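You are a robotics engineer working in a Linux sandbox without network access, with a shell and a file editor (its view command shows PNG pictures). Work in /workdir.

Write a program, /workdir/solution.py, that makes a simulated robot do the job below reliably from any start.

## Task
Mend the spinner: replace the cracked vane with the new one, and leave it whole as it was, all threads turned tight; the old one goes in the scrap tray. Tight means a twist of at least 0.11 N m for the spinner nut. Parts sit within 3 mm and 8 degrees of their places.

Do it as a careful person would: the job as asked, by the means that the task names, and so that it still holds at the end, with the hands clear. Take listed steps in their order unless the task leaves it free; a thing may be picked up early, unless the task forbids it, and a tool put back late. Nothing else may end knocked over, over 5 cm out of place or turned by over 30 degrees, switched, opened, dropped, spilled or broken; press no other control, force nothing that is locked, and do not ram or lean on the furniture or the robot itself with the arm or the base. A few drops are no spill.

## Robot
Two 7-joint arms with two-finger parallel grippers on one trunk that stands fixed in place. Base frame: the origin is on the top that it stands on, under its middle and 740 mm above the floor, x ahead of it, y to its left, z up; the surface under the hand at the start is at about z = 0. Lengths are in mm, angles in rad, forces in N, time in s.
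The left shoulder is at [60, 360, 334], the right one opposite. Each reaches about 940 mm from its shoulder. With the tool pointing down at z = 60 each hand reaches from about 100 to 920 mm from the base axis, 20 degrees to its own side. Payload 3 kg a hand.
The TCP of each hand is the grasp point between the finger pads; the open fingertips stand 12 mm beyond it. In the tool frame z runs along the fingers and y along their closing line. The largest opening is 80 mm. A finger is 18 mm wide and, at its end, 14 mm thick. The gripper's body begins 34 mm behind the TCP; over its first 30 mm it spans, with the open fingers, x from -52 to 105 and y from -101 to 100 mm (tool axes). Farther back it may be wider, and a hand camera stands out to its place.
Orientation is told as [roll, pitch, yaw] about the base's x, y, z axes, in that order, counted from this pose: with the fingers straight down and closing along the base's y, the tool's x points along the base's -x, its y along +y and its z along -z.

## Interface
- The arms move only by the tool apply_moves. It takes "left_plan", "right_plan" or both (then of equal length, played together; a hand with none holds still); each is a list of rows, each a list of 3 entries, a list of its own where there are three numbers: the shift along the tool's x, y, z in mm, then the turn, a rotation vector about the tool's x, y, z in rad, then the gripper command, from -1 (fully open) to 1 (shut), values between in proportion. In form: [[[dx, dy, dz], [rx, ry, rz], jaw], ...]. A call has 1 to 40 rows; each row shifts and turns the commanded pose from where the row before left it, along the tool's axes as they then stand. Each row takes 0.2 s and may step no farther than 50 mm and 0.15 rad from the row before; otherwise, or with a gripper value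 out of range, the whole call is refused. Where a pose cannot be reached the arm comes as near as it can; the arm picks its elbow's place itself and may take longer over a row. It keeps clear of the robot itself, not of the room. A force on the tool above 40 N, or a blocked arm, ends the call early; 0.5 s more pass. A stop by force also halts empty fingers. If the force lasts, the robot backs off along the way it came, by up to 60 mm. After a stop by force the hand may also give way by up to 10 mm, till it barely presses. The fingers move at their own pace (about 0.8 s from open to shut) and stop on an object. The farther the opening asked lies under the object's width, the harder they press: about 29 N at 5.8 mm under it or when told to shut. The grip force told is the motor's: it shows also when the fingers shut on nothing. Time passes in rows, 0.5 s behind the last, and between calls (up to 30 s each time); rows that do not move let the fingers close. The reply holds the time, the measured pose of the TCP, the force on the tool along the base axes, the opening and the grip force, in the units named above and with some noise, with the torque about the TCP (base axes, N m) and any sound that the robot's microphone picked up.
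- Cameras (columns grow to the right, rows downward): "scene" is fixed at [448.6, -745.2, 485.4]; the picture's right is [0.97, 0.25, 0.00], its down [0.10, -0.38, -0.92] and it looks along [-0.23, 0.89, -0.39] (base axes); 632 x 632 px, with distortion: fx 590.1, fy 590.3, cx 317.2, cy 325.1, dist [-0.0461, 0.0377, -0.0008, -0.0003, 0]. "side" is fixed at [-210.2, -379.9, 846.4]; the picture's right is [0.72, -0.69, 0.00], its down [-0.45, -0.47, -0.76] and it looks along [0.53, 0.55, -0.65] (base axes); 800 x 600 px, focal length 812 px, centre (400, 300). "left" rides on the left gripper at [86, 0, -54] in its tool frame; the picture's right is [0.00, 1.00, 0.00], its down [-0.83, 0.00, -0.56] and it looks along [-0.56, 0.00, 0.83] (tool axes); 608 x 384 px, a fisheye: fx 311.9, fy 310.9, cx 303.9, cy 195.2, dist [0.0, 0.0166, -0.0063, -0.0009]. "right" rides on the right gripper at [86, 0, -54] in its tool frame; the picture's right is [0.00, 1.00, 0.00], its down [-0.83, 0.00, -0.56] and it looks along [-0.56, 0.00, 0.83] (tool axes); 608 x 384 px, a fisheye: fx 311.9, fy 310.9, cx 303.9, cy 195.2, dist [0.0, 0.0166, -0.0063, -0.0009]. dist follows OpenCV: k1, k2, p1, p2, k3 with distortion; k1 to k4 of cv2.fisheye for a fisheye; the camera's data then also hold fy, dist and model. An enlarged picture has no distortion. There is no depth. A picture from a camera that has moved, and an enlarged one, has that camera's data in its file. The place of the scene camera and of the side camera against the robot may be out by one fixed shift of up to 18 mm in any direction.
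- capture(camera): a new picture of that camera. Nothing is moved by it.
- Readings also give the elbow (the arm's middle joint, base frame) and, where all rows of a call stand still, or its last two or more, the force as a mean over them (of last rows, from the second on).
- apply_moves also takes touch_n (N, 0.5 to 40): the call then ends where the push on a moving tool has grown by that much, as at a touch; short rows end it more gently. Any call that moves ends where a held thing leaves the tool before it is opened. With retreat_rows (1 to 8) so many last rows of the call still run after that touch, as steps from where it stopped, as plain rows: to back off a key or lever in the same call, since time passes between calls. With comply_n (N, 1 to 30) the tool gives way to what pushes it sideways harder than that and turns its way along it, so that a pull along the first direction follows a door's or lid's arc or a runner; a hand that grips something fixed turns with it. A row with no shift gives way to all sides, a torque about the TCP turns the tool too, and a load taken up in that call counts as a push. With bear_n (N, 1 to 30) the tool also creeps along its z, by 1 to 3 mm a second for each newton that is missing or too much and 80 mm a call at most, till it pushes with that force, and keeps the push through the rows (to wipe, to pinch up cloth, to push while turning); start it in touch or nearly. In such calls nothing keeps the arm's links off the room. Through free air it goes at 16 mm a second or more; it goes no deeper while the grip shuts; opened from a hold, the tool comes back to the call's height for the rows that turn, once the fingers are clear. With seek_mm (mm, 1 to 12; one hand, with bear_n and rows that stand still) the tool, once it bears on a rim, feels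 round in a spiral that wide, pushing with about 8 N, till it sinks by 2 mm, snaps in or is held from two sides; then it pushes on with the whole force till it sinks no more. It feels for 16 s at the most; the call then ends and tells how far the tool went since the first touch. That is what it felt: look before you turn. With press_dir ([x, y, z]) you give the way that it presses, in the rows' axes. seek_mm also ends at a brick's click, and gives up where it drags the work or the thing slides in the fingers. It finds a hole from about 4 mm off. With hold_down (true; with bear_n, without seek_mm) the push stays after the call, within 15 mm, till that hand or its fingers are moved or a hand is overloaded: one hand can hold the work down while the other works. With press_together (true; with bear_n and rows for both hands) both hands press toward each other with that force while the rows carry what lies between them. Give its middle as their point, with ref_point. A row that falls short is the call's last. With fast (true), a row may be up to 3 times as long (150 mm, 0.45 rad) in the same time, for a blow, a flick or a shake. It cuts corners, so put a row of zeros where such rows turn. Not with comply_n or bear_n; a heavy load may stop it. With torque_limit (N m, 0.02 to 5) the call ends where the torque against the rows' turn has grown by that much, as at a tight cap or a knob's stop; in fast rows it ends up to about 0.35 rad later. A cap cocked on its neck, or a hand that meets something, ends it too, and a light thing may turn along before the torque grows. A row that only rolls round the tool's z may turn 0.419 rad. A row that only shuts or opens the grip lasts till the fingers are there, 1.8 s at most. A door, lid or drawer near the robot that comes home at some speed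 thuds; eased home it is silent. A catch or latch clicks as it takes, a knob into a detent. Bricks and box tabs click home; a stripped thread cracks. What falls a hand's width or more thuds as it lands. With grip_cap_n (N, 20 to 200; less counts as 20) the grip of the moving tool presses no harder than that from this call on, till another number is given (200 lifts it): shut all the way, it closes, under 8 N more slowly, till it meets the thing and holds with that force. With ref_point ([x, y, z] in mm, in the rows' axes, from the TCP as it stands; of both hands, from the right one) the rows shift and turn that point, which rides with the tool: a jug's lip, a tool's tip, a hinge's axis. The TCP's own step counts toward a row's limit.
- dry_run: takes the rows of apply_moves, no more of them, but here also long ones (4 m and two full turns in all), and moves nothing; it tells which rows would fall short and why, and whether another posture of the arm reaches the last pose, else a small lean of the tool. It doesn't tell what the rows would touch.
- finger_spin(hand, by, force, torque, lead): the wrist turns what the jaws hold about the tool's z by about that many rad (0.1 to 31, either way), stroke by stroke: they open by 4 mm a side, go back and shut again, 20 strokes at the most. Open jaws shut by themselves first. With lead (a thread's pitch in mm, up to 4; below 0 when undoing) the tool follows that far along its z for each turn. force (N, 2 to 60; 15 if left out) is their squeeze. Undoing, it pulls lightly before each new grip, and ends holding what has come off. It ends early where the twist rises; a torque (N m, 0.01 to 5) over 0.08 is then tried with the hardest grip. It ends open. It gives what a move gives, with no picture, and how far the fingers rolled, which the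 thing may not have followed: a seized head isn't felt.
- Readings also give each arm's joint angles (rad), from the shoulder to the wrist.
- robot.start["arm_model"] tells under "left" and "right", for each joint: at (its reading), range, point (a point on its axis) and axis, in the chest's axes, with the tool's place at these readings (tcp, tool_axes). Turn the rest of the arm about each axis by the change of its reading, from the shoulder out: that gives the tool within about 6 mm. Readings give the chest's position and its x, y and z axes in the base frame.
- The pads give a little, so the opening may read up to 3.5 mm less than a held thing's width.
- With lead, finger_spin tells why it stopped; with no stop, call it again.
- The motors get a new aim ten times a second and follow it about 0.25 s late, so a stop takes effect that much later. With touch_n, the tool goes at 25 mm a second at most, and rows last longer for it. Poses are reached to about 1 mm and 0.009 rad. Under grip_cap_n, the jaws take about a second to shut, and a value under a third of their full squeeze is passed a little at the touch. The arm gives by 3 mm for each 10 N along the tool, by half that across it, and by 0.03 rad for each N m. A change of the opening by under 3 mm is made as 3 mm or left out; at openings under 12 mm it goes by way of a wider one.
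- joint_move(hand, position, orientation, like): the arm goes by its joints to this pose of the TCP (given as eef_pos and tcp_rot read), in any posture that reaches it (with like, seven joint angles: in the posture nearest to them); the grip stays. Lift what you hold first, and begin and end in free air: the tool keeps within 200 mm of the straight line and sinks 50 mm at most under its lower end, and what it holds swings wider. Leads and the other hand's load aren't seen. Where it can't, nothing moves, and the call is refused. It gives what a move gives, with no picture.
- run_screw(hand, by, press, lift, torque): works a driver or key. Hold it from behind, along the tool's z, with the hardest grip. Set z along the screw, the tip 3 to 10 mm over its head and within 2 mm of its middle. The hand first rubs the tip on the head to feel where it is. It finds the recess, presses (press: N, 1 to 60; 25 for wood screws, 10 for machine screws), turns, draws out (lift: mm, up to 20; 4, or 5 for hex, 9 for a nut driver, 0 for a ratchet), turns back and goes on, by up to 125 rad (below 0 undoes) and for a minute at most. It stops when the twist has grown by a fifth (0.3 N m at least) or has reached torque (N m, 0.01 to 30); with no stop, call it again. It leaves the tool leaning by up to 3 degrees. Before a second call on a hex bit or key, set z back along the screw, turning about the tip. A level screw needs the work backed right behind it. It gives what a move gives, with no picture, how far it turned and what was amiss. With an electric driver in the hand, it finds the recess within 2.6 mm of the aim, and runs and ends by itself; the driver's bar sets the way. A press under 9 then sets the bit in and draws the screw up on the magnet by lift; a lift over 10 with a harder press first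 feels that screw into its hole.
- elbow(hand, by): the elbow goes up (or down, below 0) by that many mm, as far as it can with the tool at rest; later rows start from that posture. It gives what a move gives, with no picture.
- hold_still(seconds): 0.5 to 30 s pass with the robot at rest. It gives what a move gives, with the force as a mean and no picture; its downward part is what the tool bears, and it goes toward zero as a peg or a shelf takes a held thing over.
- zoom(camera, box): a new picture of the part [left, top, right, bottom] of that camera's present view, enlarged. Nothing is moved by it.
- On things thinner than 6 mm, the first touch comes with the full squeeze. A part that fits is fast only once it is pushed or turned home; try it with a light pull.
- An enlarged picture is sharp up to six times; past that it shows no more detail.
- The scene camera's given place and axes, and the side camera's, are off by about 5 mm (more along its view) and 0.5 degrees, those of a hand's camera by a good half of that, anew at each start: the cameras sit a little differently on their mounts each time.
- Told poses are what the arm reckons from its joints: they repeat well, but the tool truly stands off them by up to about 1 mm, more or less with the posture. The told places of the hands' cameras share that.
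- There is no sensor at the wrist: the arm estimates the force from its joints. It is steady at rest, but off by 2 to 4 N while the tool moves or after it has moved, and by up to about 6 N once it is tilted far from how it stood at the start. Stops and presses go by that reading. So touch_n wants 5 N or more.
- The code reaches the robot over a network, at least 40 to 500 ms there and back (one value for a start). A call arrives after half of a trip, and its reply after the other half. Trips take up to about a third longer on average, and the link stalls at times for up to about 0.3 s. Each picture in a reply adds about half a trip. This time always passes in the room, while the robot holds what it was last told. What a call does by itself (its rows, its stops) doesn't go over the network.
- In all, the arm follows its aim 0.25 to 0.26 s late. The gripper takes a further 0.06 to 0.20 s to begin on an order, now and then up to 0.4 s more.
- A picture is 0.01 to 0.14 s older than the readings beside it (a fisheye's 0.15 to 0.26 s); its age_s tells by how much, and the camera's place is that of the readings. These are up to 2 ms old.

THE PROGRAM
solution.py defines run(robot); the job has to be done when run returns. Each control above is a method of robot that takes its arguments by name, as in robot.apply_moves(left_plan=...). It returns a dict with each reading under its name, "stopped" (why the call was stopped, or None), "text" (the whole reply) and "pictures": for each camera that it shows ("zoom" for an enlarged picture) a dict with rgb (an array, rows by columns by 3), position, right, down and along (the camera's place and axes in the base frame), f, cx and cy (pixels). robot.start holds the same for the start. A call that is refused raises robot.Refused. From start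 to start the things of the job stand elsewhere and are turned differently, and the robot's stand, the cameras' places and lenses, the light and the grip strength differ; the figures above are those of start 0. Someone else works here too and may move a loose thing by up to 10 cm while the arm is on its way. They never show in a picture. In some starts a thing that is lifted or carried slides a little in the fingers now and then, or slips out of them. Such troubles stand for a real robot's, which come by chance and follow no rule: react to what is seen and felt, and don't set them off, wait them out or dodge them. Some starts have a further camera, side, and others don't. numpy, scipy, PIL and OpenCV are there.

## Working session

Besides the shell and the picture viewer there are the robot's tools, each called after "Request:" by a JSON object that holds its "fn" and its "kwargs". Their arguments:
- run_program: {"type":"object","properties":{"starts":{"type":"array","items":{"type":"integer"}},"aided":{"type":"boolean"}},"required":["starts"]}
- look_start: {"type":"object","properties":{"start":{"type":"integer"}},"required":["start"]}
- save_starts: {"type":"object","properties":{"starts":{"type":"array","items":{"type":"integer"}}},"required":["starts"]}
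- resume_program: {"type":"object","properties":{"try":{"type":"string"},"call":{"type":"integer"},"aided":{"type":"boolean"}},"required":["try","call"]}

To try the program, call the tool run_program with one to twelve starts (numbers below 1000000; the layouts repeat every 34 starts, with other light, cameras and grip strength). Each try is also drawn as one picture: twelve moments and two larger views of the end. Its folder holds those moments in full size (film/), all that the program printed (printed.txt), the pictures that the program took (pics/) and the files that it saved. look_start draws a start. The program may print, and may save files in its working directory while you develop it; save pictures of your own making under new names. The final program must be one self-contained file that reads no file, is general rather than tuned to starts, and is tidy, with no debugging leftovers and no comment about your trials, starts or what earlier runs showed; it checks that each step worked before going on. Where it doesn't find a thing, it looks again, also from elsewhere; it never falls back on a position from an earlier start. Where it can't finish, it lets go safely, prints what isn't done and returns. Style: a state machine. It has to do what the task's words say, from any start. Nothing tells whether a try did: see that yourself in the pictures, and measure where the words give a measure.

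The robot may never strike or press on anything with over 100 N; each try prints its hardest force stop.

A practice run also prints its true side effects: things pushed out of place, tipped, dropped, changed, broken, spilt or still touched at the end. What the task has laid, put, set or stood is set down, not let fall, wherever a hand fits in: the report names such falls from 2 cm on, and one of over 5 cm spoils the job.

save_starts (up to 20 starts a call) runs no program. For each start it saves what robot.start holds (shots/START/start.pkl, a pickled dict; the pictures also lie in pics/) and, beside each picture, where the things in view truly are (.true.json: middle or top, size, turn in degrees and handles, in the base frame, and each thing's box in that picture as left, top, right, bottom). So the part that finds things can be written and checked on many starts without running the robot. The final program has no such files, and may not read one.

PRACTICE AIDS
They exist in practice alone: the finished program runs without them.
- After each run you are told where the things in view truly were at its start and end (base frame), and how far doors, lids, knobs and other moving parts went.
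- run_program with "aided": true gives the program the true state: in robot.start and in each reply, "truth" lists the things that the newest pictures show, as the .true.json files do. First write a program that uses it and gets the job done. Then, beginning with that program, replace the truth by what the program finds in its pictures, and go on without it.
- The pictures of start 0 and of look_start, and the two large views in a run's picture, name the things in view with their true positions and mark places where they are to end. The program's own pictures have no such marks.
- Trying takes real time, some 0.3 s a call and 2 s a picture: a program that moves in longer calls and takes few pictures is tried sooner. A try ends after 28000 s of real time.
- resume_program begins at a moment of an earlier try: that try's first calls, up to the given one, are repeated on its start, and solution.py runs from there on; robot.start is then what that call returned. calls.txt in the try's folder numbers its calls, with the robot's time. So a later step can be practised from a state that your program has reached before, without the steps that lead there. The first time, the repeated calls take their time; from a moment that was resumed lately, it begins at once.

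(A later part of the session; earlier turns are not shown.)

```bash
cd /workdir; cat src/c_view.py src/d_scene.py
```

```text
# ---------------------------------------------------------------- pictures

def camera_pose(pic):
    return frame(pic["position"], np.transpose([pic["right"], pic["down"], pic["along"]]))


class View:
    """A fisheye or an enlarged picture, with a mask of the pixels that may show what is looked for."""

    def __init__(self, pic):
        self.pic, self.eye = pic, pic["position"]
        self.log = np.log(pic["rgb"].astype(np.float32) + 12)
        self.clear = np.ones(self.log.shape[:2], np.float32)

    def pixels(self, points):
        pic, rays = self.pic, points - self.eye
        x, y, z = rays @ pic["right"], rays @ pic["down"], rays @ pic["along"]
        if pic.get("model") == "fisheye":
            r = np.hypot(x, y) + 1e-9
            angle = np.minimum(np.arctan2(r, z), 1.6)
            scale = angle * np.polyval([*pic["dist"][::-1], 1.0], angle ** 2) / r
        else:
            scale = 1 / np.maximum(z, 1e-3)
        return np.stack([pic["cx"] + pic["f"] * x * scale, pic["cy"] + pic.get("fy", pic["f"]) * y * scale], -1)

    def scale(self, points):
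        """Pixels for each millimetre there."""
        return self.pic["f"] / np.median(norm(points - self.eye, axis=-1))

    @staticmethod
    def sample(image, pixels):
        pixels = pixels.astype(np.float32)
        return cv2.remap(image, pixels[..., 0], pixels[..., 1], cv2.INTER_LINEAR)

    def silhouette(self, shape, pose):
        mask = np.zeros(self.clear.shape, np.uint8)
        for solid in shape.solids:
            points = carry(pose @ solid.pose, solid.skin)
            points = points[(points - self.eye) @ self.pic["along"] > 0.1 * norm(points - self.eye, axis=1)]
            if len(points):
                cv2.fillConvexPoly(mask, cv2.convexHull(np.int32(8 * self.pixels(points))), 1, shift=3)
        return mask

    def hide(self, shape, pose=np.eye(4)):
        self.clear[self.silhouette(shape, pose) > 0] = 0

    def overhead(self, centre, size, grain):
        """The picture as it falls on the level plane through `centre`, `grain` mm to a pixel."""
        steps = grain * np.arange(-size, size + 1)
        xs, ys = np.meshgrid(steps, -steps)
        pixels = self.pixels(centre + np.dstack([xs, ys, 0 * xs]))
        smooth = cv2.GaussianBlur(self.pic["rgb"], (0, 0), max(0.3, 0.4 * grain * self.scale(centre)))
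        x, y, z = (self.eye - centre) / grain
        top = View(dict(rgb=self.sample(smooth, pixels), position=self.eye, f=z, cx=size + x, cy=size - y,
                        right=heading(0), down=heading(-np.pi / 2), along=-UP))
        top.clear = np.float32(self.sample(self.clear, pixels) > 0.99)
        return top

    def evidence(self, hue, window):
        """From 1 where a pixel stands out from its surroundings by that hue to -1 where it does not."""
        level = self.log @ np.float32(hue)
        level -= np.median(level[self.clear > 0]) if self.clear.any() else 0
        coded = np.uint8(np.clip(128 + 40 * level * self.clear, 0, 255))
        around = (cv2.medianBlur(coded, min(window | 1, 255)).astype(np.float32) - 128) / 40
        return np.where(self.clear > 0, np.clip(2 * (level - around) - 1, -1, 1), np.float32(-0.7))

    def search(self, shape, hue, poses, span, grain, count=1):
        """Shift poses, which stand at one place, by up to `span` to where silhouette and colour fit best.

        Gives the best few as pairs of a score (up to 1) and a pose."""
        skin = carry(poses[0], shape.skin)
        middle = (skin.min(0) + skin.max(0)) / 2
        extent = norm(skin - middle, axis=1).max()
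        reach, play = int(1.6 * extent / grain) + 4, int(span / grain)
        top = self.overhead(middle, reach + play, grain)
        evidence = top.evidence(hue, 4 * reach)
        margin = cv2.getStructuringElement(cv2.MORPH_ELLIPSE, (2 * int(max(0.15 * extent, 4) / grain) + 3,) * 2)
        scores, window = [], slice(play, play + 2 * reach + 1)
        for pose in poses:
            inside = top.silhouette(shape, pose)[window, window]
            around = cv2.dilate(inside, margin) - inside
            template = np.float32(inside / max(inside.sum(), 1) - around / max(around.sum(), 1)) / 2
            scores.append(cv2.matchTemplate(evidence, template, cv2.TM_CCORR))
        best, which, found = np.max(scores, 0), np.argmax(scores, 0), []
        for _ in range(count):
            row, column = np.unravel_index(best.argmax(), best.shape)
            shift = grain * np.array([column - play, play - row, 0])
            found.append((best[row, column], frame(shift) @ poses[which[row, column]]))
            cv2.circle(best, (int(column), int(row)), reach // 2, -1, -1)
        return found

    def outline(self, shape, pose):
        """The edges of a shape that this picture can show, and the directions across them in it."""
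        points, tangents = shape.outline(carry(inv(pose), self.eye))
        pixels = self.pixels(carry(pose, points))
        along = self.pixels(carry(pose, points + 0.1 * tangents)) - pixels
        shown = self.sample(self.clear, pixels[None])[0] > 0.99
        return points[shown], (along[:, ::-1] * [1, -1] / (norm(along, axis=1)[:, None] + 1e-9))[shown]

    def jumps(self, pixels, normals, blur):
        """How much the colour changes across these pixels."""
        image = cv2.GaussianBlur(self.log, (0, 0), blur)
        ahead, behind = self.sample(image, pixels + blur * normals), self.sample(image, pixels - blur * normals)
        return np.sqrt(((ahead - behind) ** 2).mean(-1)) * (np.minimum(ahead, behind).min(-1) > 2.4)

    def try_moves(self, shape, pose, moves, grain, faint=0.1):
        """Find which of the moves, about `grain` apart, lays the outline best on edges; gives a score and the pose."""
        local, normals = self.outline(shape, pose)
        if len(local) < 10:
            return 0.0, pose
        points = carry(pose, local)
        pixels = self.pixels(points @ moves[:, :3, :3].transpose(0, 2, 1) + moves[:, None, :3, 3])
        jumps = self.jumps(pixels, normals, max(0.7, 0.5 * grain * self.scale(points)))
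        scores = (jumps / (jumps + faint)).mean(1)
        return scores.max(), moves[scores.argmax()] @ pose

    def best_of(self, shape, pose, moves, grain, faint=0.1):
        return self.try_moves(shape, pose, np.array(moves), grain, faint)[1]

    def refine(self, shape, pose, slack, reaches=(1.0, 0.7, 0.5, 0.4, 0.3, 0.25), faint=0.1):
        """Draw a pose on till its outline lies on edges, which are sought within ever shorter reaches.

        `slack` tells how far it is expected to shift and to turn, along and about its own axes.
        Gives the pose and the share of its outline that lies on an edge."""
        slack, moved, offsets = np.array(slack, float), np.zeros(6), np.linspace(-1.5, 1.5, 31)
        for reach in reaches:
            local, normals = self.outline(shape, pose)
            if len(local) < 10:
                return pose, 0.0
            pixels = self.pixels(carry(pose, local))
            width = max(reach * self.scale(carry(pose, local)), 1.0)
            jumps = self.jumps(pixels + width * offsets[:, None, None] * normals, normals, max(0.7, width / 4))
            peaks = (jumps >= np.roll(jumps, 1, 0)) & (jumps >= np.roll(jumps, -1, 0)) & (jumps > faint / 3)
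            votes = peaks * jumps / (jumps + faint) * np.exp(-offsets[:, None] ** 2)
            misses, weights = width * offsets[votes.argmax(0)], votes.max(0) ** 2
            nudged = [carry(pose @ turned(way[3:], way[:3]), local) for way in np.diag(0.01 * slack)]
            slopes = ((self.pixels(np.array(nudged)) - pixels) * normals).sum(-1) / 0.01
            weighted = slopes * weights / (0.7 * width) ** 2
            step = np.linalg.solve(weighted @ slopes.T + np.eye(6), weighted @ misses - moved)
            moved += step
            pose = pose @ turned(slack[3:] * step[3:], slack[:3] * step[:3])
        return pose, np.mean(weights > 0.1)


# ---------------------------------------------------------------- the things on the bench

BENCH_MIDDLE = np.array([330.0, 40.0, 0.0])
BENCH_TILES = [np.array([x, y, 0.0]) for y in (40, 340, -260) for x in (240, 480)]


class Thing:
    """Something to be found by its shape and hue; it may be turned by `sweep` degrees either way."""

    def __init__(self, name, shape, hue, least, grain=2, sweep=0, mark=None):
        self.name, self.shape, self.hue, self.mark = name, shape, hue, mark or shape
        self.least, self.grain, self.sweep = least, grain, sweep
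        self.pose = frame(BENCH_MIDDLE)
        self.score = 0.0  # how well it was seen, 0 while it is missing
        self.looks = 0  # how many looks have been spent on finding it

    @property
    def place(self):
        return self.pose[:3, 3]

    def angles(self, sweep, step):
        return np.arange(-sweep, sweep + 0.1, step) if self.sweep else [0]

    def match(self, view, centre, span):
        """The best pose for it within `span` of the centre, and its score, which is 0 if too poor."""
        poses = spun(frame(centre, self.pose[:3, :3]), self.angles(self.sweep, 6))
        found = [view.search(self.mark, self.hue, spun(pose, self.angles(6, 1.5)), 20, self.grain / 2)[0]
                 for _, pose in view.search(self.mark, self.hue, poses, span, self.grain, 3)]
        score, pose = max(found, key=lambda pair: pair[0])
        slack = (5, 5, 0, 0, 0, 0.05 if self.sweep else 0)
        pose, share = view.refine(self.shape, pose, slack, self.grain * np.array([2, 1.25, 1, 0.75]))
        return pose, score * share if score * share > self.least else 0.0


class Part(Thing):
    """A part that goes on the rod at the height `seat`, gripped `grip` above its underside at that tilt."""

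    def __init__(self, name, shape, hue, seat, grip, tilt):
        self.bladed = shape is VANE
        super().__init__(name, shape, hue, 0.15, sweep=90 if self.bladed else 0)
        self.seat, self.grip, self.tilt = seat, grip, rad(tilt)
        self.hub = shape.solids[0]
        self.width, self.height = 2 * self.hub.radius, self.hub.top
        self.opening = self.width + 14
        self.zoom = 80 if self.bladed else 28
        self.pose = turned(-np.pi / 2 * UP, BENCH_MIDDLE)
        self.settled = True  # false while it is in doubt whether it sits right (the nut: tight) on the rod

    def locate(self, view, pose):
        """Its exact pose within 12 mm of that one, or None."""
        score, pose = view.search(self.shape, self.hue, spun(pose, self.angles(10, 2)), 12, 0.5)[0]
        pose = view.best_of(self.shape, pose, shifts((2, 2, 0), 0.3), 0.3)
        pose, share = view.refine(self.shape, pose, (1, 1, 0, 0, 0, 0.03 * self.bladed))
        return pose if score > 0.2 and share > 0.35 else None

    def holds(self, on_rod):
        """The ways to hold it, each with a cost. Loose, it can also be taken from straight above."""
        ways = [(self.tilt, self.grip, 0)]
        if self.tilt and not on_rod:
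            ways.append((0, max(13.4, self.height - 2), 6))
        for tilt, grip, cost in ways:
            for yaw in rad(np.arange(0, 360, 10)):
                skew = wrap(yaw - np.pi / 2, np.pi) * self.bladed
                if abs(skew) < rad(55):
                    place = grip * UP + 2.8 * np.sin(tilt) * heading(yaw)
                    yield inv(tool_pose([*place, yaw, tilt])), cost + (skew / 0.7) ** 2


class Scene:
    """What is known about the things and how far the job has come."""

    def __init__(self):
        self.leaflet = Thing("leaflet", LEAFLET, PAPER, 0.09, grain=4, sweep=18, mark=LEAFLET_HEM)
        self.board = Thing("vane board", BOARD, WOOD, 0.2, grain=4, sweep=90)
        self.tray = Thing("scrap tray", TRAY, SHADE, 0.15, grain=3, sweep=90)
        self.foot = Thing("spinner", FOOT, BLACK, 0.15, grain=4)
        self.red = Part("red vane", VANE, RED, 42, 41, 45)
        self.cracked = Part("cracked vane", VANE, BLUE, 96, 41, 45)
        self.new = Part("new vane", VANE, BLUE, 96, 41, 45)
        self.spacer = Part("spacer", SPACER, WHITE, 136, 16.5, 45)
        self.green = Part("green vane", VANE, GREEN, 150, 41, 45)
        self.washer = Part("washer", WASHER, BLACK, 190, 13.4, 0)
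        self.nut = Part("nut", NUT, BRASS, NUT_SEAT, 13.4, 0)
        self.order = [self.red, self.new, self.spacer, self.green, self.washer, self.nut]
        self.stack = [self.cracked if part is self.new else part for part in self.order]
        self.loose = [self.new]
        for part in self.stack:
            part.pose[2, 3] = part.seat

    # -- progress

    def missing(self):
        return next((thing for thing in (self.foot, self.board, self.tray, *self.loose) if not thing.score), None)

    def scrapped(self):
        return self.cracked in self.loose and self.cracked.score and self.in_tray(self.cracked.place)

    def next_part(self):
        """The part to be moved next, or None if all are where they belong."""
        if any(part is not wanted or not part.settled for part, wanted in zip(self.stack, self.order)):
            return self.stack[-1]
        if not self.scrapped():
            return self.cracked
        return self.order[len(self.stack)] if len(self.stack) < len(self.order) else None

    def undone(self):
        tasks = [] if self.scrapped() else ["the cracked vane is not in the scrap tray"]
        return tasks + [f"the {part.name} is not {'screwed tight' if part is self.nut else 'in its place'}"
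                        for part in self.order if part not in self.stack or not part.settled]

    def take(self, part):
        (self.stack if part in self.stack else self.loose).remove(part)

    def put_on_rod(self, part, settled):
        part.pose = self.seat(part)
        part.settled = settled
        self.stack.append(part)

    def put_down(self, part, pose, seen):
        part.pose = turned(yaw_of(pose) * UP, self.on_ground(pose[:3, 3]))
        part.score = float(seen)
        self.loose.append(part)

    # -- places

    def over_rod(self, place):
        return norm((place - self.foot.place)[:2]) < 20

    def seat(self, part):
        """The pose in which a part comes to rest when it is let go on the rod."""
        return self.foot.pose @ frame(UP * (NUT_FREE if part is self.nut else part.seat))

    def place_spinner(self, place, yaw):
        self.foot.pose = turned(yaw * UP, place * (1, 1, 0))
        for part in self.stack:
            part.pose = self.foot.pose @ frame(part.place[2] * UP)

    def ground(self, points):
        """The height of what lies under these points: the bench, the board, the tray's floor or the foot."""
        low = points * (1, 1, 0) + UP
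        decks = BOARD.at(self.board.pose), TRAY_FLOOR.at(self.tray.pose), FOOT.at(self.foot.pose)
        return np.max([deck.skin[:, 2].max() * (deck.distance(low) < 0) for deck in decks], 0)

    def on_ground(self, place):
        return np.r_[place[:2], self.ground(place)]

    def in_tray(self, place):
        return np.all(np.abs(carry(inv(self.tray.pose), place)[:2]) < (70, 50))

    def goals(self, part):
        """The poses in which a part may end."""
        if part is self.cracked:
            return spun(frame(4 * UP) @ self.tray.pose, np.r_[-50:51:10, 130:231:10])
        return spun(self.seat(part), (0, 180) if part.bladed else np.arange(0, 360, 10))

    def furniture(self):
        return TRUNK + WALLS + LEAFLET_STAND.at(self.leaflet.pose) if self.leaflet.score else TRUNK + WALLS

    def obstacles(self, part, at_rod=False):
        shape = self.furniture() + PEGS.at(self.board.pose) + TRAY.at(self.tray.pose)
        if not at_rod:
            shape += MAST.at(self.foot.pose)
        return sum((other.shape.at(other.pose) for other in self.loose if other is not part), shape)

    def free_spots(self, part):
        """Level places near the spinner with room round them, above all from tall things; each with a cost."""
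        spots = lattice((175, 400, 0), 25) + (375, 25, 0)
        spots[:, 2] = self.ground(spots)
        level = np.ptp(self.ground(spots[:, None] + lattice((25, 25, 0), 25)), axis=1) == 0
        room, open_air = self.obstacles(part).distance(spots + 15 * UP), self.furniture().distance(spots + 15 * UP)
        costs = (6 * np.maximum(0, 1 - room / 100) ** 2 + 10 * np.maximum(0, 1 - open_air / 180) ** 2
                 + norm(spots - self.foot.place, axis=1) / 300)
        return [(spots[i], costs[i]) for i in np.argsort(costs) if level[i] and room[i] > 30 and not self.in_tray(spots[i])]

    # -- seeing

    def masked(self, view, thing):
        """The view without what could be mistaken for that thing."""
        view = copy.copy(view)
        view.clear = view.clear.copy()
        view.hide(TRUNK)
        others = [self.leaflet, *self.loose] + [self.foot] * (thing.hue in (BLACK, SHADE))
        for other in others:
            if other.score and other is not thing:
                view.hide(other.shape, other.pose)
        if self.foot.score and thing is not self.foot:
            for other in self.stack:
                view.hide(other.shape, other.pose)
        return view

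    def seek(self, thing, view, centre, span):
        """Look for a thing within `span` of the centre, and book it if it shows better than before."""
        level = self.on_ground if isinstance(thing, Part) else lambda place: place * (1, 1, 0)
        pose, score = thing.match(self.masked(view, thing), level(centre), span)
        if score > thing.score:
            thing.pose, thing.score = frame(level(pose[:3, 3]), pose[:3, :3]), score
            if thing is self.foot:
                self.place_spinner(thing.place, yaw_of(self.red.pose))
                self.align_spinner(view)

    def align_spinner(self, view):
        """Book the spinner's place and heading; tells whether it was seen near its booked place."""
        vane = [part for part in self.stack if part.bladed and part.settled][-1]
        _, pose = view.search(VANE, vane.hue, spun(vane.pose, np.arange(-90, 90, 2)), 10, 1)[0]
        shape = sum((part.shape.at(frame(part.place[2] * UP)) for part in self.stack), FOOT)
        pose = view.best_of(shape, frame(self.foot.place, pose[:3, :3]), shifts((10, 10, 0), 0.75), 0.75)
        pose, share = view.refine(shape, pose, (2, 2, 0, 0, 0, 0.03), (1.4, 1, 0.7, 0.5))
        if share > 0.48:
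            self.place_spinner(pose[:3, 3], yaw_of(pose))
        return share > 0.48

    def find_tip(self, view, from_above):
        """Book the rod's exact place from its tip; tells whether that was seen."""
        pose, top = self.foot.pose, self.stack[-1]
        if from_above:
            pose = view.best_of(TIP_FACE, pose, shifts((3.5, 3.5, 0), 0.25), 0.25, 0.4)
            pose, share = view.refine(TIP_FACE, pose, (1, 1, 0, 0, 0, 0), (0.3, 0.25, 0.2), 0.3)
        else:
            shape = TIP + Shape(top.hub).at(frame(top.place[2] * UP))
            pose = view.best_of(shape, pose, shifts((5, 5, 0), 0.3), 0.3)
            pose, share = view.refine(shape, pose, (1, 1, 0, 0, 0, 0), (0.5, 0.4, 0.3, 0.25))
            if top is not self.nut:
                pose = view.best_of(TIP, pose, shifts((1.2, 1.2, 0), 0.15), 0.2)
                pose, _ = view.refine(TIP, pose, (1, 1, 0, 0, 0, 0), (0.3, 0.25, 0.2))
        if share > 0.4 and norm(pose[:3, 3] - self.foot.place) < 3:
            self.place_spinner(pose[:3, 3], yaw_of(pose))
        return True
```

```bash
cd /workdir; cat src/e_hand.py
```

```text
# ---------------------------------------------------------------- arms and hands

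class Arm:
    """One arm: keeps track of its commanded pose and turns stances into rows."""

    def __init__(self, robot, name):
        self.robot, self.name = robot, name
        self.side = 1 if name == "left" else -1
        self.shoulder = np.array([60.0, 360.0 * self.side, 334.0])
        self.jaw = -1.0
        self.shunned = []  # stances at which something went wrong
        self.adopt(robot.start)

    def read(self, key):
        return np.array(self.reply[f"{self.name}_{key}"], float)

    @property
    def tool(self):
        roll, tilt, yaw = self.read("tcp_rot")
        return tool_pose([*self.read("eef_pos"), yaw, tilt], roll)

    def adopt(self, reply):
        """Take the measured pose as the commanded one, as the robot does after a stop."""
        self.reply = reply
        self.aim = self.tool
        _, self.tilt, yaw = self.read("tcp_rot")
        guess = self.bearing(self.read("eef_pos")) + self.side * self.read("joint angles")[6]
        self.yaw = guess + wrap(yaw - guess)

    @property
    def stance(self):
        return np.r_[self.aim[:3, 3], self.yaw, self.tilt]

    def bearing(self, place):
        return np.arctan2(place[1] - self.shoulder[1], place[0] - self.shoulder[0])

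    def mid_yaw(self, place):
        """The yaw at which the wrist is in the middle of its range."""
        return self.bearing(place) - self.side * np.pi / 4

    def stance_for(self, pose, hold):
        """The stance that brings a part, held so, to that pose."""
        axes = (pose @ inv(hold))[:3, :3]
        yaw, tilt = np.arctan2(-axes[0, 1], axes[1, 1]), np.arctan2(axes[2, 0], -axes[2, 2])
        place = pose[:3, 3] - carry(tool_pose([0, 0, 0, yaw, tilt]), hold[:3, 3])
        return np.r_[place, self.mid_yaw(place) + wrap(yaw - self.mid_yaw(place)), tilt]

    def strain(self, stance):
        """How awkward a stance is for this arm."""
        reach = norm(carry(tool_pose(stance), -207 * UP) - self.shoulder)
        swing = self.side * (stance[3] - self.bearing(stance))
        mishaps = sum(norm((stance - other)[:3]) < 30 and abs(stance[3] - other[3]) < 0.3 for other in self.shunned)
        return (((reach - 500) / 130) ** 2 + ((stance[3] - self.mid_yaw(stance)) / 2) ** 4
                + (np.sin(stance[4]) * (swing - 0.35) / 0.6) ** 2 + 2 * mishaps)

    def row(self, shift=(0, 0, 0), turn=(0, 0, 0)):
        """One row, rounded as the robot rounds it, and booked."""
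        shift, turn = np.round(shift, 1), np.round(turn, 3)
        self.aim = self.aim @ turned(turn, shift)
        return [shift.tolist(), turn.tolist(), self.jaw]

    def rows_to(self, stance, step=40.0, swing=0.125):
        gap = stance - self.stance
        count = int(np.ceil(max(norm(gap[:3]) / step, norm(gap[3:]) / swing) - 0.004))
        rows = []
        for between in np.linspace(self.stance, stance, count + 1)[1:]:
            move = inv(self.aim) @ tool_pose(between)
            turn = Rotation.from_matrix(move[:3, :3]).as_rotvec()
            rows.append(self.row(move[:3, 3], turn / max(1, norm(turn) / (1.16 * swing))))
        self.yaw, self.tilt = stance[3:]
        return rows

    def rows_over(self, stance, step=40.0, swing=0.125):
        """Rows that rise, cross over and sink to the stance; a short way is crossed lower down."""
        start = self.stance
        short = norm((stance - start)[:2]) < 40 and norm((stance - start)[3:]) < 0.3
        height = max(start[2], stance[2]) if short else SAFE_HEIGHT
        corners = [at_height(end, max(end[2], height)) for end in (start, stance)]
        return [row for corner in (*corners, stance) for row in self.rows_to(corner, step, swing)]

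    def rows_turning(self, angle, lead=0.0, step=0.418):
        """Rows that turn the upright tool about the vertical and follow a thread of that lead."""
        count = int(np.ceil(abs(angle) / step))
        heights = self.aim[2, 3] + np.linspace(0, lead * angle / (2 * np.pi), count + 1)[1:]
        self.yaw += round(angle / count, 3) * count
        return [self.row((0, 0, self.aim[2, 3] - z), (0, 0, -angle / count)) for z in heights]

    def rows_gripping(self, opening):
        self.jaw = float(np.clip(1 - opening / 40, -1, 1))
        return [self.row()]

    def reaches(self, stances):
        ghost = copy.copy(self)
        rows = [row for stance in stances for row in ghost.rows_over(stance, 200, 0.6)] or [ghost.row()]
        return "every row is in reach" in self.robot.dry_run(**{self.name + "_plan": rows})["text"]

    def play(self, rows, **options):
        """Run rows; tells why they were stopped, if they were."""
        for first in range(0, len(rows), 40):
            self.reply = self.robot.apply_moves(**{self.name + "_plan": rows[first:first + 40]}, **options)
            if self.reply["stopped"]:
                self.adopt(self.reply)
                return self.reply["stopped"]
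        return None

    def move(self, rows, **options):
        """Run rows through free air and check that they have arrived. Tells by how much they missed."""
        stopped = self.play(rows, **options)
        error = inv(self.aim) @ self.tool
        shift, turn = error[:3, 3], Rotation.from_matrix(error[:3, :3]).as_rotvec()
        if stopped or norm(shift) > 6 or norm(turn) > 0.05:
            self.adopt(self.reply)
            raise Trouble(stopped or f"the {self.name} arm fell short")
        self.aim = self.aim @ turned(turn / 2, shift / 2)
        return norm(shift)

    def travel(self, stance):
        """Go to a stance and come to rest there, so that a picture can be taken."""
        self.move(self.rows_over(stance) + [self.row()])

    def settle(self, stance):
        """Go a short way to a stance as exactly as the arm can."""
        for _ in range(3):
            if self.move(self.rows_to(stance, 15)) < 0.6:
                break

    def rise(self, height):
        self.travel(at_height(self.stance, max(height, self.stance[2])))

    def rest(self):
        self.travel(np.array([400, 400 * self.side, 400, 0, rad(30)]))


class Hand(Arm):
    """An arm with its camera and the part that it carries."""

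    def __init__(self, robot, name):
        super().__init__(robot, name)
        self.lens = View(robot.start["pictures"][name])
        self.mount = inv(self.tool) @ camera_pose(self.lens.pic)
        self.offset = np.zeros(3)  # from the camera's told place to its true one, in its own frame
        self.calibrated = False
        self.part = self.hold = None

    def calibrate(self):
        """Find the camera's true place on the hand from where it sees the wide open finger pads."""
        view = View(self.robot.capture(camera=self.name)["pictures"][self.name])
        tool = self.tool_in(view)
        pads = view.best_of(PAD_EDGES, tool, shifts((12, 9, 12), 1, tool[:3, :3]), 1, 0.5)
        pads, share = view.refine(PAD_EDGES, pads, (3, 3, 3, 0, 0, 0), (1, 0.6, 0.4), 0.4)
        self.calibrated = share > 0.65
        if self.calibrated:
            self.offset = (tool - pads)[:3, 3] @ camera_pose(view.pic)[:3, :3]
            self.mount = self.mount @ frame(self.offset)

    def tool_in(self, view):
        return camera_pose(view.pic) @ inv(self.mount)

    def picture(self, centre=None, half=0):
        """The camera's whole view, or enlarged the part of it that reaches `half` mm round the centre."""
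        if centre is None:
            pic = self.robot.capture(camera=self.name)["pictures"][self.name]
        else:
            local = carry(inv(self.tool @ self.mount), centre)
            pixel = self.lens.pixels(carry(camera_pose(self.lens.pic), local))
            size = max(50, self.lens.pic["f"] * np.arctan(half / norm(local)))
            box = np.clip([pixel - size, pixel + size], 0, self.lens.clear.shape[::-1]).astype(int)
            pic = self.robot.zoom(camera=self.name, box=box.ravel().tolist())["pictures"]["zoom"]
        view = View(dict(pic, position=carry(camera_pose(pic), self.offset)))
        view.hide(gripper(self.read("opening")), self.tool_in(view))
        return view

    def look(self, centre=None, half=0):
        """A picture of what lies beyond the hand and its load."""
        view = self.picture(centre, half)
        if self.part:
            view.hide(self.part.shape, self.tool_in(view) @ self.hold)
        return view

    def look_at(self, part):
        """Find a loose part's exact pose; tells how far it is from where it was booked."""
        pose = part.locate(self.look(carry(part.pose, part.height * UP), part.zoom), part.pose)
        if pose is None:
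            part.score = 0.0
            return np.inf
        miss, part.pose = norm(pose[:3, 3] - part.place), pose
        return miss

    def inspect(self, part):
        """Measure how a part lies between the fingers; tells whether it was seen well."""
        view = self.picture(carry(self.load, part.height * UP), part.zoom)
        tool = self.tool_in(view)
        slides = shifts((7, 0.8, 7), 0.4, tool[:3, :3])
        pose = view.best_of(HUB_TOP if part.bladed else part.shape, tool @ self.hold, slides, 0.4)
        if part.bladed:
            top = carry(pose, part.height * UP)
            pitches, spins = turns(top, tool[:3, 1], np.r_[-15:16:1.5]), turns(top, pose[:3, 2], np.r_[-15:16])
            pose = view.best_of(part.shape, pose, [pitch @ spin for pitch in pitches for spin in spins], 0.6)
        pose, share = view.refine(part.shape, pose, (2, 2, 2, 0.05, 0.05, 0.05 * part.bladed))
        if share > 0.5:
            self.hold = inv(tool) @ pose
        return share > 0.5

    def height_of(self, part):
        """How high a part between the fingers is seen to stand; as booked if it cannot be made out."""
        self.hold = inv(self.tool) @ part.pose
        self.inspect(part)
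        return self.load[2, 3]

    @property
    def load(self):
        """The pose of the part in the fingers."""
        return self.tool @ self.hold

    def feels(self, part):
        return -3.5 < self.read("opening") - part.width < 1.5

    def play(self, rows, **options):
        stopped = super().play(rows, **options)
        if self.part and not self.feels(self.part):
            raise Trouble(f"the {self.part.name} slipped out of the fingers")
        return stopped

    def lower(self, pose, step, touch):
        """Lower the load to a pose till it is felt to bear; tells how far above it that was."""
        stance = self.stance_for(pose, self.hold)
        self.play(self.rows_to(at_height(stance, stance[2] - 1.5), step), touch_n=touch)
        return (self.load - pose)[2, 3]

    def let_go(self, part):
        self.part = None
        self.play(self.rows_gripping(part.opening))

    def viewpoint(self, stance, rod):
        """The stance near that one from which the rod's tip is seen best."""
        if stance[4] < rad(20):
            return np.r_[rod[:2], 255, stance[3:]]
        eye = carry(tool_pose([0, 0, 0, *stance[3:]]), self.mount[:3, 3])
        return np.r_[(rod - eye + 7 * heading(stance[3]))[:2], 273, stance[3:]]


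class Option:
    """One way to have a part at a pose: the hand, its hold, and the stances there and at the best goal."""

    def __init__(self, hand, hold, pose, cost=0.0, goals=()):
        self.hand, self.hold, self.pose = hand, hold, pose
        self.stances = [hand.stance_for(pose, hold)]
        if goals:
            self.stances.append(min((hand.stance_for(goal, hold) for goal in goals), key=hand.strain))
        self.cost = cost + sum(map(hand.strain, self.stances))
```

```bash
cd /workdir; cat src/f_job.py
```

```text
# ---------------------------------------------------------------- the job

class Job:
    """The state machine: each state does one step, checks it and returns the next state."""

    MOST_STEPS, MOST_TROUBLES = 300, 20

    def __init__(self, robot):
        self.robot, self.scene = robot, Scene()
        self.left, self.right = self.hands = Hand(robot, "left"), Hand(robot, "right")
        self.hand, self.part, self.option = self.left, self.scene.nut, None
        self.checked = False

    def run(self):
        state, troubles = self.calibrate, 0
        for _ in range(self.MOST_STEPS):
            try:
                state = state()
            except (Trouble, self.robot.Refused) as trouble:
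                print(f"{state.__name__}: {trouble}")
                troubles += 1
                state = self.recover if troubles < self.MOST_TROUBLES else None
            if state is None:
                break
        self.finish()

    # -- getting to know the bench

    def calibrate(self):
        for hand in self.hands:
            if not hand.calibrated:
                hand.calibrate()
            if not hand.calibrated:
                hand.rest()
                hand.calibrate()
        return self.survey

    def survey(self):
        scene = self.scene
        self.use(self.right)
        for tilt, things in ((0, [scene.leaflet]), (15, [scene.leaflet]),
                             (34, [scene.board, scene.foot, scene.tray, scene.new])):
            self.hand.travel(np.r_[BENCH_MIDDLE[:2], 400, 0, rad(tilt)])
            view = self.hand.look()
            for thing in things:
                scene.seek(thing, view, BENCH_MIDDLE, 400)
        return self.choose

    def search(self):
        """Look for what is missing: from here, from above its last place, then all over the bench."""
        scene, thing = self.scene, self.scene.missing()
        places = [thing.place] * 4 + BENCH_TILES
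        thing.looks += 1
        if thing.looks > len(places):
            if thing.looks > len(places) + 1 or thing not in scene.order:
                print(f"The {thing.name} is nowhere to be seen.")
                return None
            scene.take(thing)
            scene.put_on_rod(thing, settled=False)
            return self.choose
        place = places[thing.looks - 1]
        if thing.looks > 3:
            if not self.hand.part:
                self.use(self.left if place[1] > 100 else self.right)
            stance = np.r_[np.clip(place[:2] + (70, 0), (330, -400), (520, 400)), 330, 0, rad(34)]
            if self.hand.reaches([stance]):
                self.hand.travel(stance)
        scene.seek(thing, self.hand.look(), place, 170)
        return self.choose

    def choose(self):
        if self.scene.missing():
            return self.search
        if self.hand.part:
            return self.deliver
        if not self.scene.next_part():
            return None if self.checked else self.check
        self.checked = False
        self.part = self.scene.next_part()
        return self.approach

    # -- picking up

    def approach(self):
        """Choose how to take the part, hover by it and see that it is still there."""
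        scene, part = self.scene, self.part
        on_rod = part in scene.stack
        goals = scene.goals(part) if part.bladed else ()
        self.plan([Option(hand, hold, part.pose, cost, goals)
                   for hand in self.hands for hold, cost in part.holds(on_rod)])
        if not self.option:
            raise Trouble(f"no hand can get at the {part.name}")
        hand, stance = self.hand, self.option.stances[0]
        hand.hold = self.option.hold
        hand.let_go(part)
        if on_rod:
            return self.grasp if self.sight_spinner(stance) else self.choose
        hand.travel(at_height(stance, stance[2] + 50))
        return self.grasp if hand.look_at(part) < 4 else self.choose

    def grasp(self):
        scene, hand, part = self.scene, self.hand, self.part
        on_rod = part in scene.stack
        stance = hand.stance_for(part.pose, hand.hold)
        hand.settle(at_height(stance, hand.stance[2]))
        hand.move(hand.rows_to(stance, 12), touch_n=12)
        if not on_rod:
            if hand.look_at(part) > 5:
                raise Trouble(f"the {part.name} is not between the fingers")
            hand.settle(hand.stance_for(part.pose, hand.hold))
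        hand.play(hand.rows_gripping(0))
        if not hand.feels(part):
            if on_rod and not part.settled:
                scene.take(part)
                scene.put_down(part, part.pose, seen=False)
            raise Trouble(f"the fingers did not close on the {part.name}")
        if on_rod and part is scene.nut:
            return self.unscrew
        scene.take(part)
        hand.part, part.looks = part, 0
        return self.lift

    def unscrew(self):
        scene, hand, nut = self.scene, self.hand, self.scene.nut
        nut.settled = False
        hand.play(hand.rows_turning(0.24, LEAD, 0.03))
        self.wind(2 * np.pi * (NUT_FREE - nut.place[2]) / LEAD + 9)
        nut.pose[2, 3] = hand.height_of(nut)
        if nut.place[2] < NUT_FREE - 2.5:
            raise Trouble("the nut is still on the thread")
        scene.take(nut)
        hand.part = nut
        return self.lift

    def lift(self):
        hand = self.hand
        place = hand.load[:3, 3]
        rise = (TIP_HEIGHT + 14 if self.scene.over_rod(place) else 45) - place[2]
        if rise > 1:
            hand.move(hand.rows_to(at_height(hand.stance, hand.stance[2] + rise), 12), touch_n=15)
        return self.choose

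    # -- putting down

    def deliver(self):
        """Choose where the load goes: to its goal if its turn has come and the hold allows it."""
        scene, hand, part = self.scene, self.hand, self.part
        if part is scene.next_part():
            options = [Option(hand, hand.hold, goal) for goal in scene.goals(part)]
            if part is scene.cracked:
                self.plan(options)
                return self.scrap if self.option else self.park
            self.plan([option for option in options if abs(option.stances[0][4] - part.tilt) < rad(20)])
            return self.fit if self.option else self.park
        return self.park

    def park(self):
        hand = self.hand
        self.plan([Option(hand, hand.hold, pose, cost) for spot, cost in self.scene.free_spots(self.part)[:100]
                   for pose in spun(frame(spot), np.arange(0, 360, 20))])
        if not self.option:
            raise Trouble(f"there is no room to put the {self.part.name} down")
        return self.set_down

    def scrap(self):
        """Hover over the tray and see that it is still there."""
        scene, hand, tray = self.scene, self.hand, self.scene.tray
        hand.travel(at_height(self.option.stances[0], SAFE_HEIGHT))
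        expected, tray.score = tray.place, 0.0
        scene.seek(tray, hand.look(), expected, 120)
        if not tray.score or norm(tray.place - expected) > 12:
            return self.choose
        self.option.pose, tray.looks = frame(tray.place - expected) @ self.option.pose, 0
        return self.set_down

    def set_down(self):
        scene, hand, part, pose = self.scene, self.hand, self.part, self.option.pose
        above = frame(35 * UP) @ pose
        hand.travel(hand.stance_for(above, hand.hold))
        hand.inspect(part)
        hand.settle(hand.stance_for(above, hand.hold))
        if hand.lower(pose, 8, 10) > 5:
            raise Trouble(f"the {part.name} met something on its way down")
        hand.let_go(part)
        scene.put_down(part, pose, seen=True)
        hand.rise(hand.stance[2] + 50)
        hand.look_at(part)
        return self.choose

    def fit(self):
        """Thread the load onto the rod and lower it to its seat."""
        scene, hand, part = self.scene, self.hand, self.part
        if not self.sight_spinner(self.option.stances[0]):
            return self.choose
        if not hand.inspect(part):
            return self.park
        seat = min(scene.goals(part), key=lambda goal: abs(wrap(yaw_of(goal) - yaw_of(self.option.pose))))
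        above = hand.stance_for(frame((TIP_HEIGHT + 5 - seat[2, 3]) * UP) @ seat, hand.hold)
        hand.move(hand.rows_to(at_height(above, hand.stance[2]), 15))
        hand.settle(above)
        if hand.lower(seat, *((4, 9) if part is scene.nut else (12, 12))) > 3:
            raise Trouble(f"the {part.name} did not slide down the rod")
        hand.let_go(part)
        scene.put_on_rod(part, settled=part in (scene.spacer, scene.washer))
        if part is scene.nut:
            return self.screw
        hand.rise(255)
        return self.verify if part.bladed else self.choose

    def verify(self):
        """See that the vane just fitted lies in line with those below it."""
        scene, hand, vane = self.scene, self.hand, self.part
        hand.travel(hand.viewpoint(hand.stance, scene.foot.place))
        pose = vane.locate(hand.look(), vane.pose)
        vane.settled = pose is not None and abs(wrap(yaw_of(pose) - yaw_of(vane.pose))) < rad(3.5)
        return self.choose

    # -- the nut

    def screw(self):
        """Take the nut afresh, upright and centred, and run it down the thread."""
        hand, nut = self.hand, self.scene.nut
        hand.settle(np.r_[nut.place + nut.grip * UP, hand.yaw, 0])
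        hand.play(hand.rows_gripping(0))
        self.wind(2 * np.pi * (NUT_SEAT - nut.place[2]) / LEAD)
        return self.tighten

    def tighten(self):
        hand, nut = self.hand, self.scene.nut
        for _ in range(5):
            hand.play(hand.rows_gripping(35) + hand.rows_turning(hand.mid_yaw(nut.place) + 1.2 - hand.yaw))
            hand.adopt(self.robot.finger_spin(hand=hand.name, by=2.5, lead=LEAD, force=20, torque=0.2))
            if "torque asked for" in hand.reply["text"] and any(self.resists() for _ in range(8)):
                break
        else:
            raise Trouble("the nut does not get tight")
        nut.pose[2, 3] = hand.height_of(nut)
        if nut.place[2] > NUT_SEAT + 2.5:
            raise Trouble("the nut binds before it is home")
        nut.settled = True
        hand.rise(255)
        return self.choose

    def check(self):
        """Look the finished work over: the vanes in line, and the cracked one still in the tray."""
        scene, self.checked = self.scene, True
        self.use(self.right)
        hand, rod = self.hand, scene.foot.place
        yaw = hand.mid_yaw(rod) + wrap(yaw_of(scene.foot.pose) + np.pi / 2 - hand.mid_yaw(rod), np.pi)
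        hand.travel(np.r_[rod[:2], 255, yaw, 0])
        view = hand.look()
        red = scene.red.locate(view, scene.red.pose)
        for vane in (scene.new, scene.green):
            pose = vane.locate(view, vane.pose)
            if red is not None and pose is not None:
                vane.settled = abs(wrap(yaw_of(pose) - yaw_of(red))) < rad(6)
        hand.travel(np.r_[scene.tray.place[:2], SAFE_HEIGHT, 0, rad(20)])
        hand.look_at(scene.cracked)
        return self.choose

    # -- mishaps and the end

    def recover(self):
        """Find out what the hand still holds, and get it clear."""
        scene, hand, part = self.scene, self.hand, self.part
        if hand.part and hand.feels(part):
            hand.shunned.append(hand.stance if not self.option else self.option.stances[0])
            return self.lift
        if hand.part and scene.over_rod(hand.load[:3, 3]):
            scene.put_on_rod(part, settled=False)
        elif hand.part:
            scene.put_down(part, hand.load, seen=False)
        elif self.option:
            hand.shunned.append(self.option.stances[0])
        hand.let_go(part)
        hand.rise(255 if scene.over_rod(hand.stance[:3]) else 100)
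        return self.choose if scene.foot.score or scene.foot.looks else self.calibrate

    def finish(self):
        """Put down what is still held, take the hands away and tell what is left undone."""
        for step in (self.lift, self.park, self.set_down, self.hand.rest):
            try:
                if self.hand.part or step == self.hand.rest:
                    step()
            except (Trouble, self.robot.Refused) as trouble:
                print(f"{step.__name__}: {trouble}")
        undone = self.scene.undone()
        print("Not done: " + "; ".join(undone) if undone else "The spinner is mended.")

    # -- helpers

    def use(self, hand):
        """Work with that hand from now on, with the other one out of the way."""
        if hand is not self.hand:
            self.hand.rest()
            self.hand = hand

    def plan(self, options):
        """Settle on the cheapest option that leaves the hand room and is within reach, if there is one."""
        scene, part, self.option = self.scene, self.part, None
        options = sorted(options, key=lambda option: option.cost)[:150]
        if not options:
            return
        obstacles = scene.obstacles(part, scene.over_rod(options[0].pose[:3, 3]))
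        body = gripper(part.opening) + HAND_BODY
        for option in options:
            shape = body.at(tool_pose(option.stances[0]))
            sunk = (shape.skin[:, 2] < scene.ground(shape.skin)).any()
            gap = (shape + part.shape.at(option.pose) if self.hand.part else shape).gap(obstacles)
            option.cost += np.inf if sunk or gap < 2 else 4 * max(0, 1 - gap / 25) ** 2
        for option in sorted(options, key=lambda option: option.cost)[:24]:
            if np.isfinite(option.cost):
                self.use(option.hand)
                if option.hand.reaches(option.stances):
                    self.option = option
                    return

    def sight_spinner(self, stance):
        """Hover by the rod and book its exact place; tells whether it was about where it was expected."""
        scene, hand, foot = self.scene, self.hand, self.scene.foot
        expected = foot.place
        hand.travel(hand.viewpoint(stance, expected))
        if not (scene.align_spinner(hand.look())
                and scene.find_tip(hand.look(foot.place + TIP_HEIGHT * UP, 30), stance[4] >= rad(20))):
            foot.score = 0.0
            raise Trouble("the rod is not to be seen from here")
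        foot.looks = 0
        return norm(foot.place - expected) < 8

    def wind(self, angle):
        """Turn the gripped nut by that angle in long strokes of the wrist; above 0 undoes it."""
        hand, nut, way = self.hand, self.scene.nut, np.sign(angle)
        middle = hand.mid_yaw(nut.place)
        while abs(angle) > 0.1:
            rows = []
            if way * (hand.yaw - middle) > 2:
                rows = hand.rows_gripping(35) + hand.rows_turning(middle - 2.5 * way - hand.yaw) + hand.rows_gripping(0)
            stroke = way * min(abs(angle), 2.5 - way * (hand.yaw - middle))
            stopped = hand.play(rows + hand.rows_turning(stroke, LEAD))
            if stopped or not hand.feels(nut):
                raise Trouble(stopped or "the fingers lost the nut")
            angle -= stroke
            nut.pose[2, 3] = np.clip(nut.place[2] + LEAD * stroke / (2 * np.pi), NUT_SEAT, NUT_FREE)

    def resists(self):
        """Turn the nut on a little; tells whether it took a twist well above what counts as tight."""
        hand = self.hand
        hand.play(hand.rows_gripping(0))
        before = hand.read("moment")[2]
        hand.play(hand.rows_turning(-0.04) + [hand.row()] * 2)
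        held = hand.read("moment")[2]
        hand.play(hand.rows_gripping(35))
        return held - hand.read("moment")[2] > 0.16 or held - before > 0.33


def run(robot):
    Job(robot).run()
```

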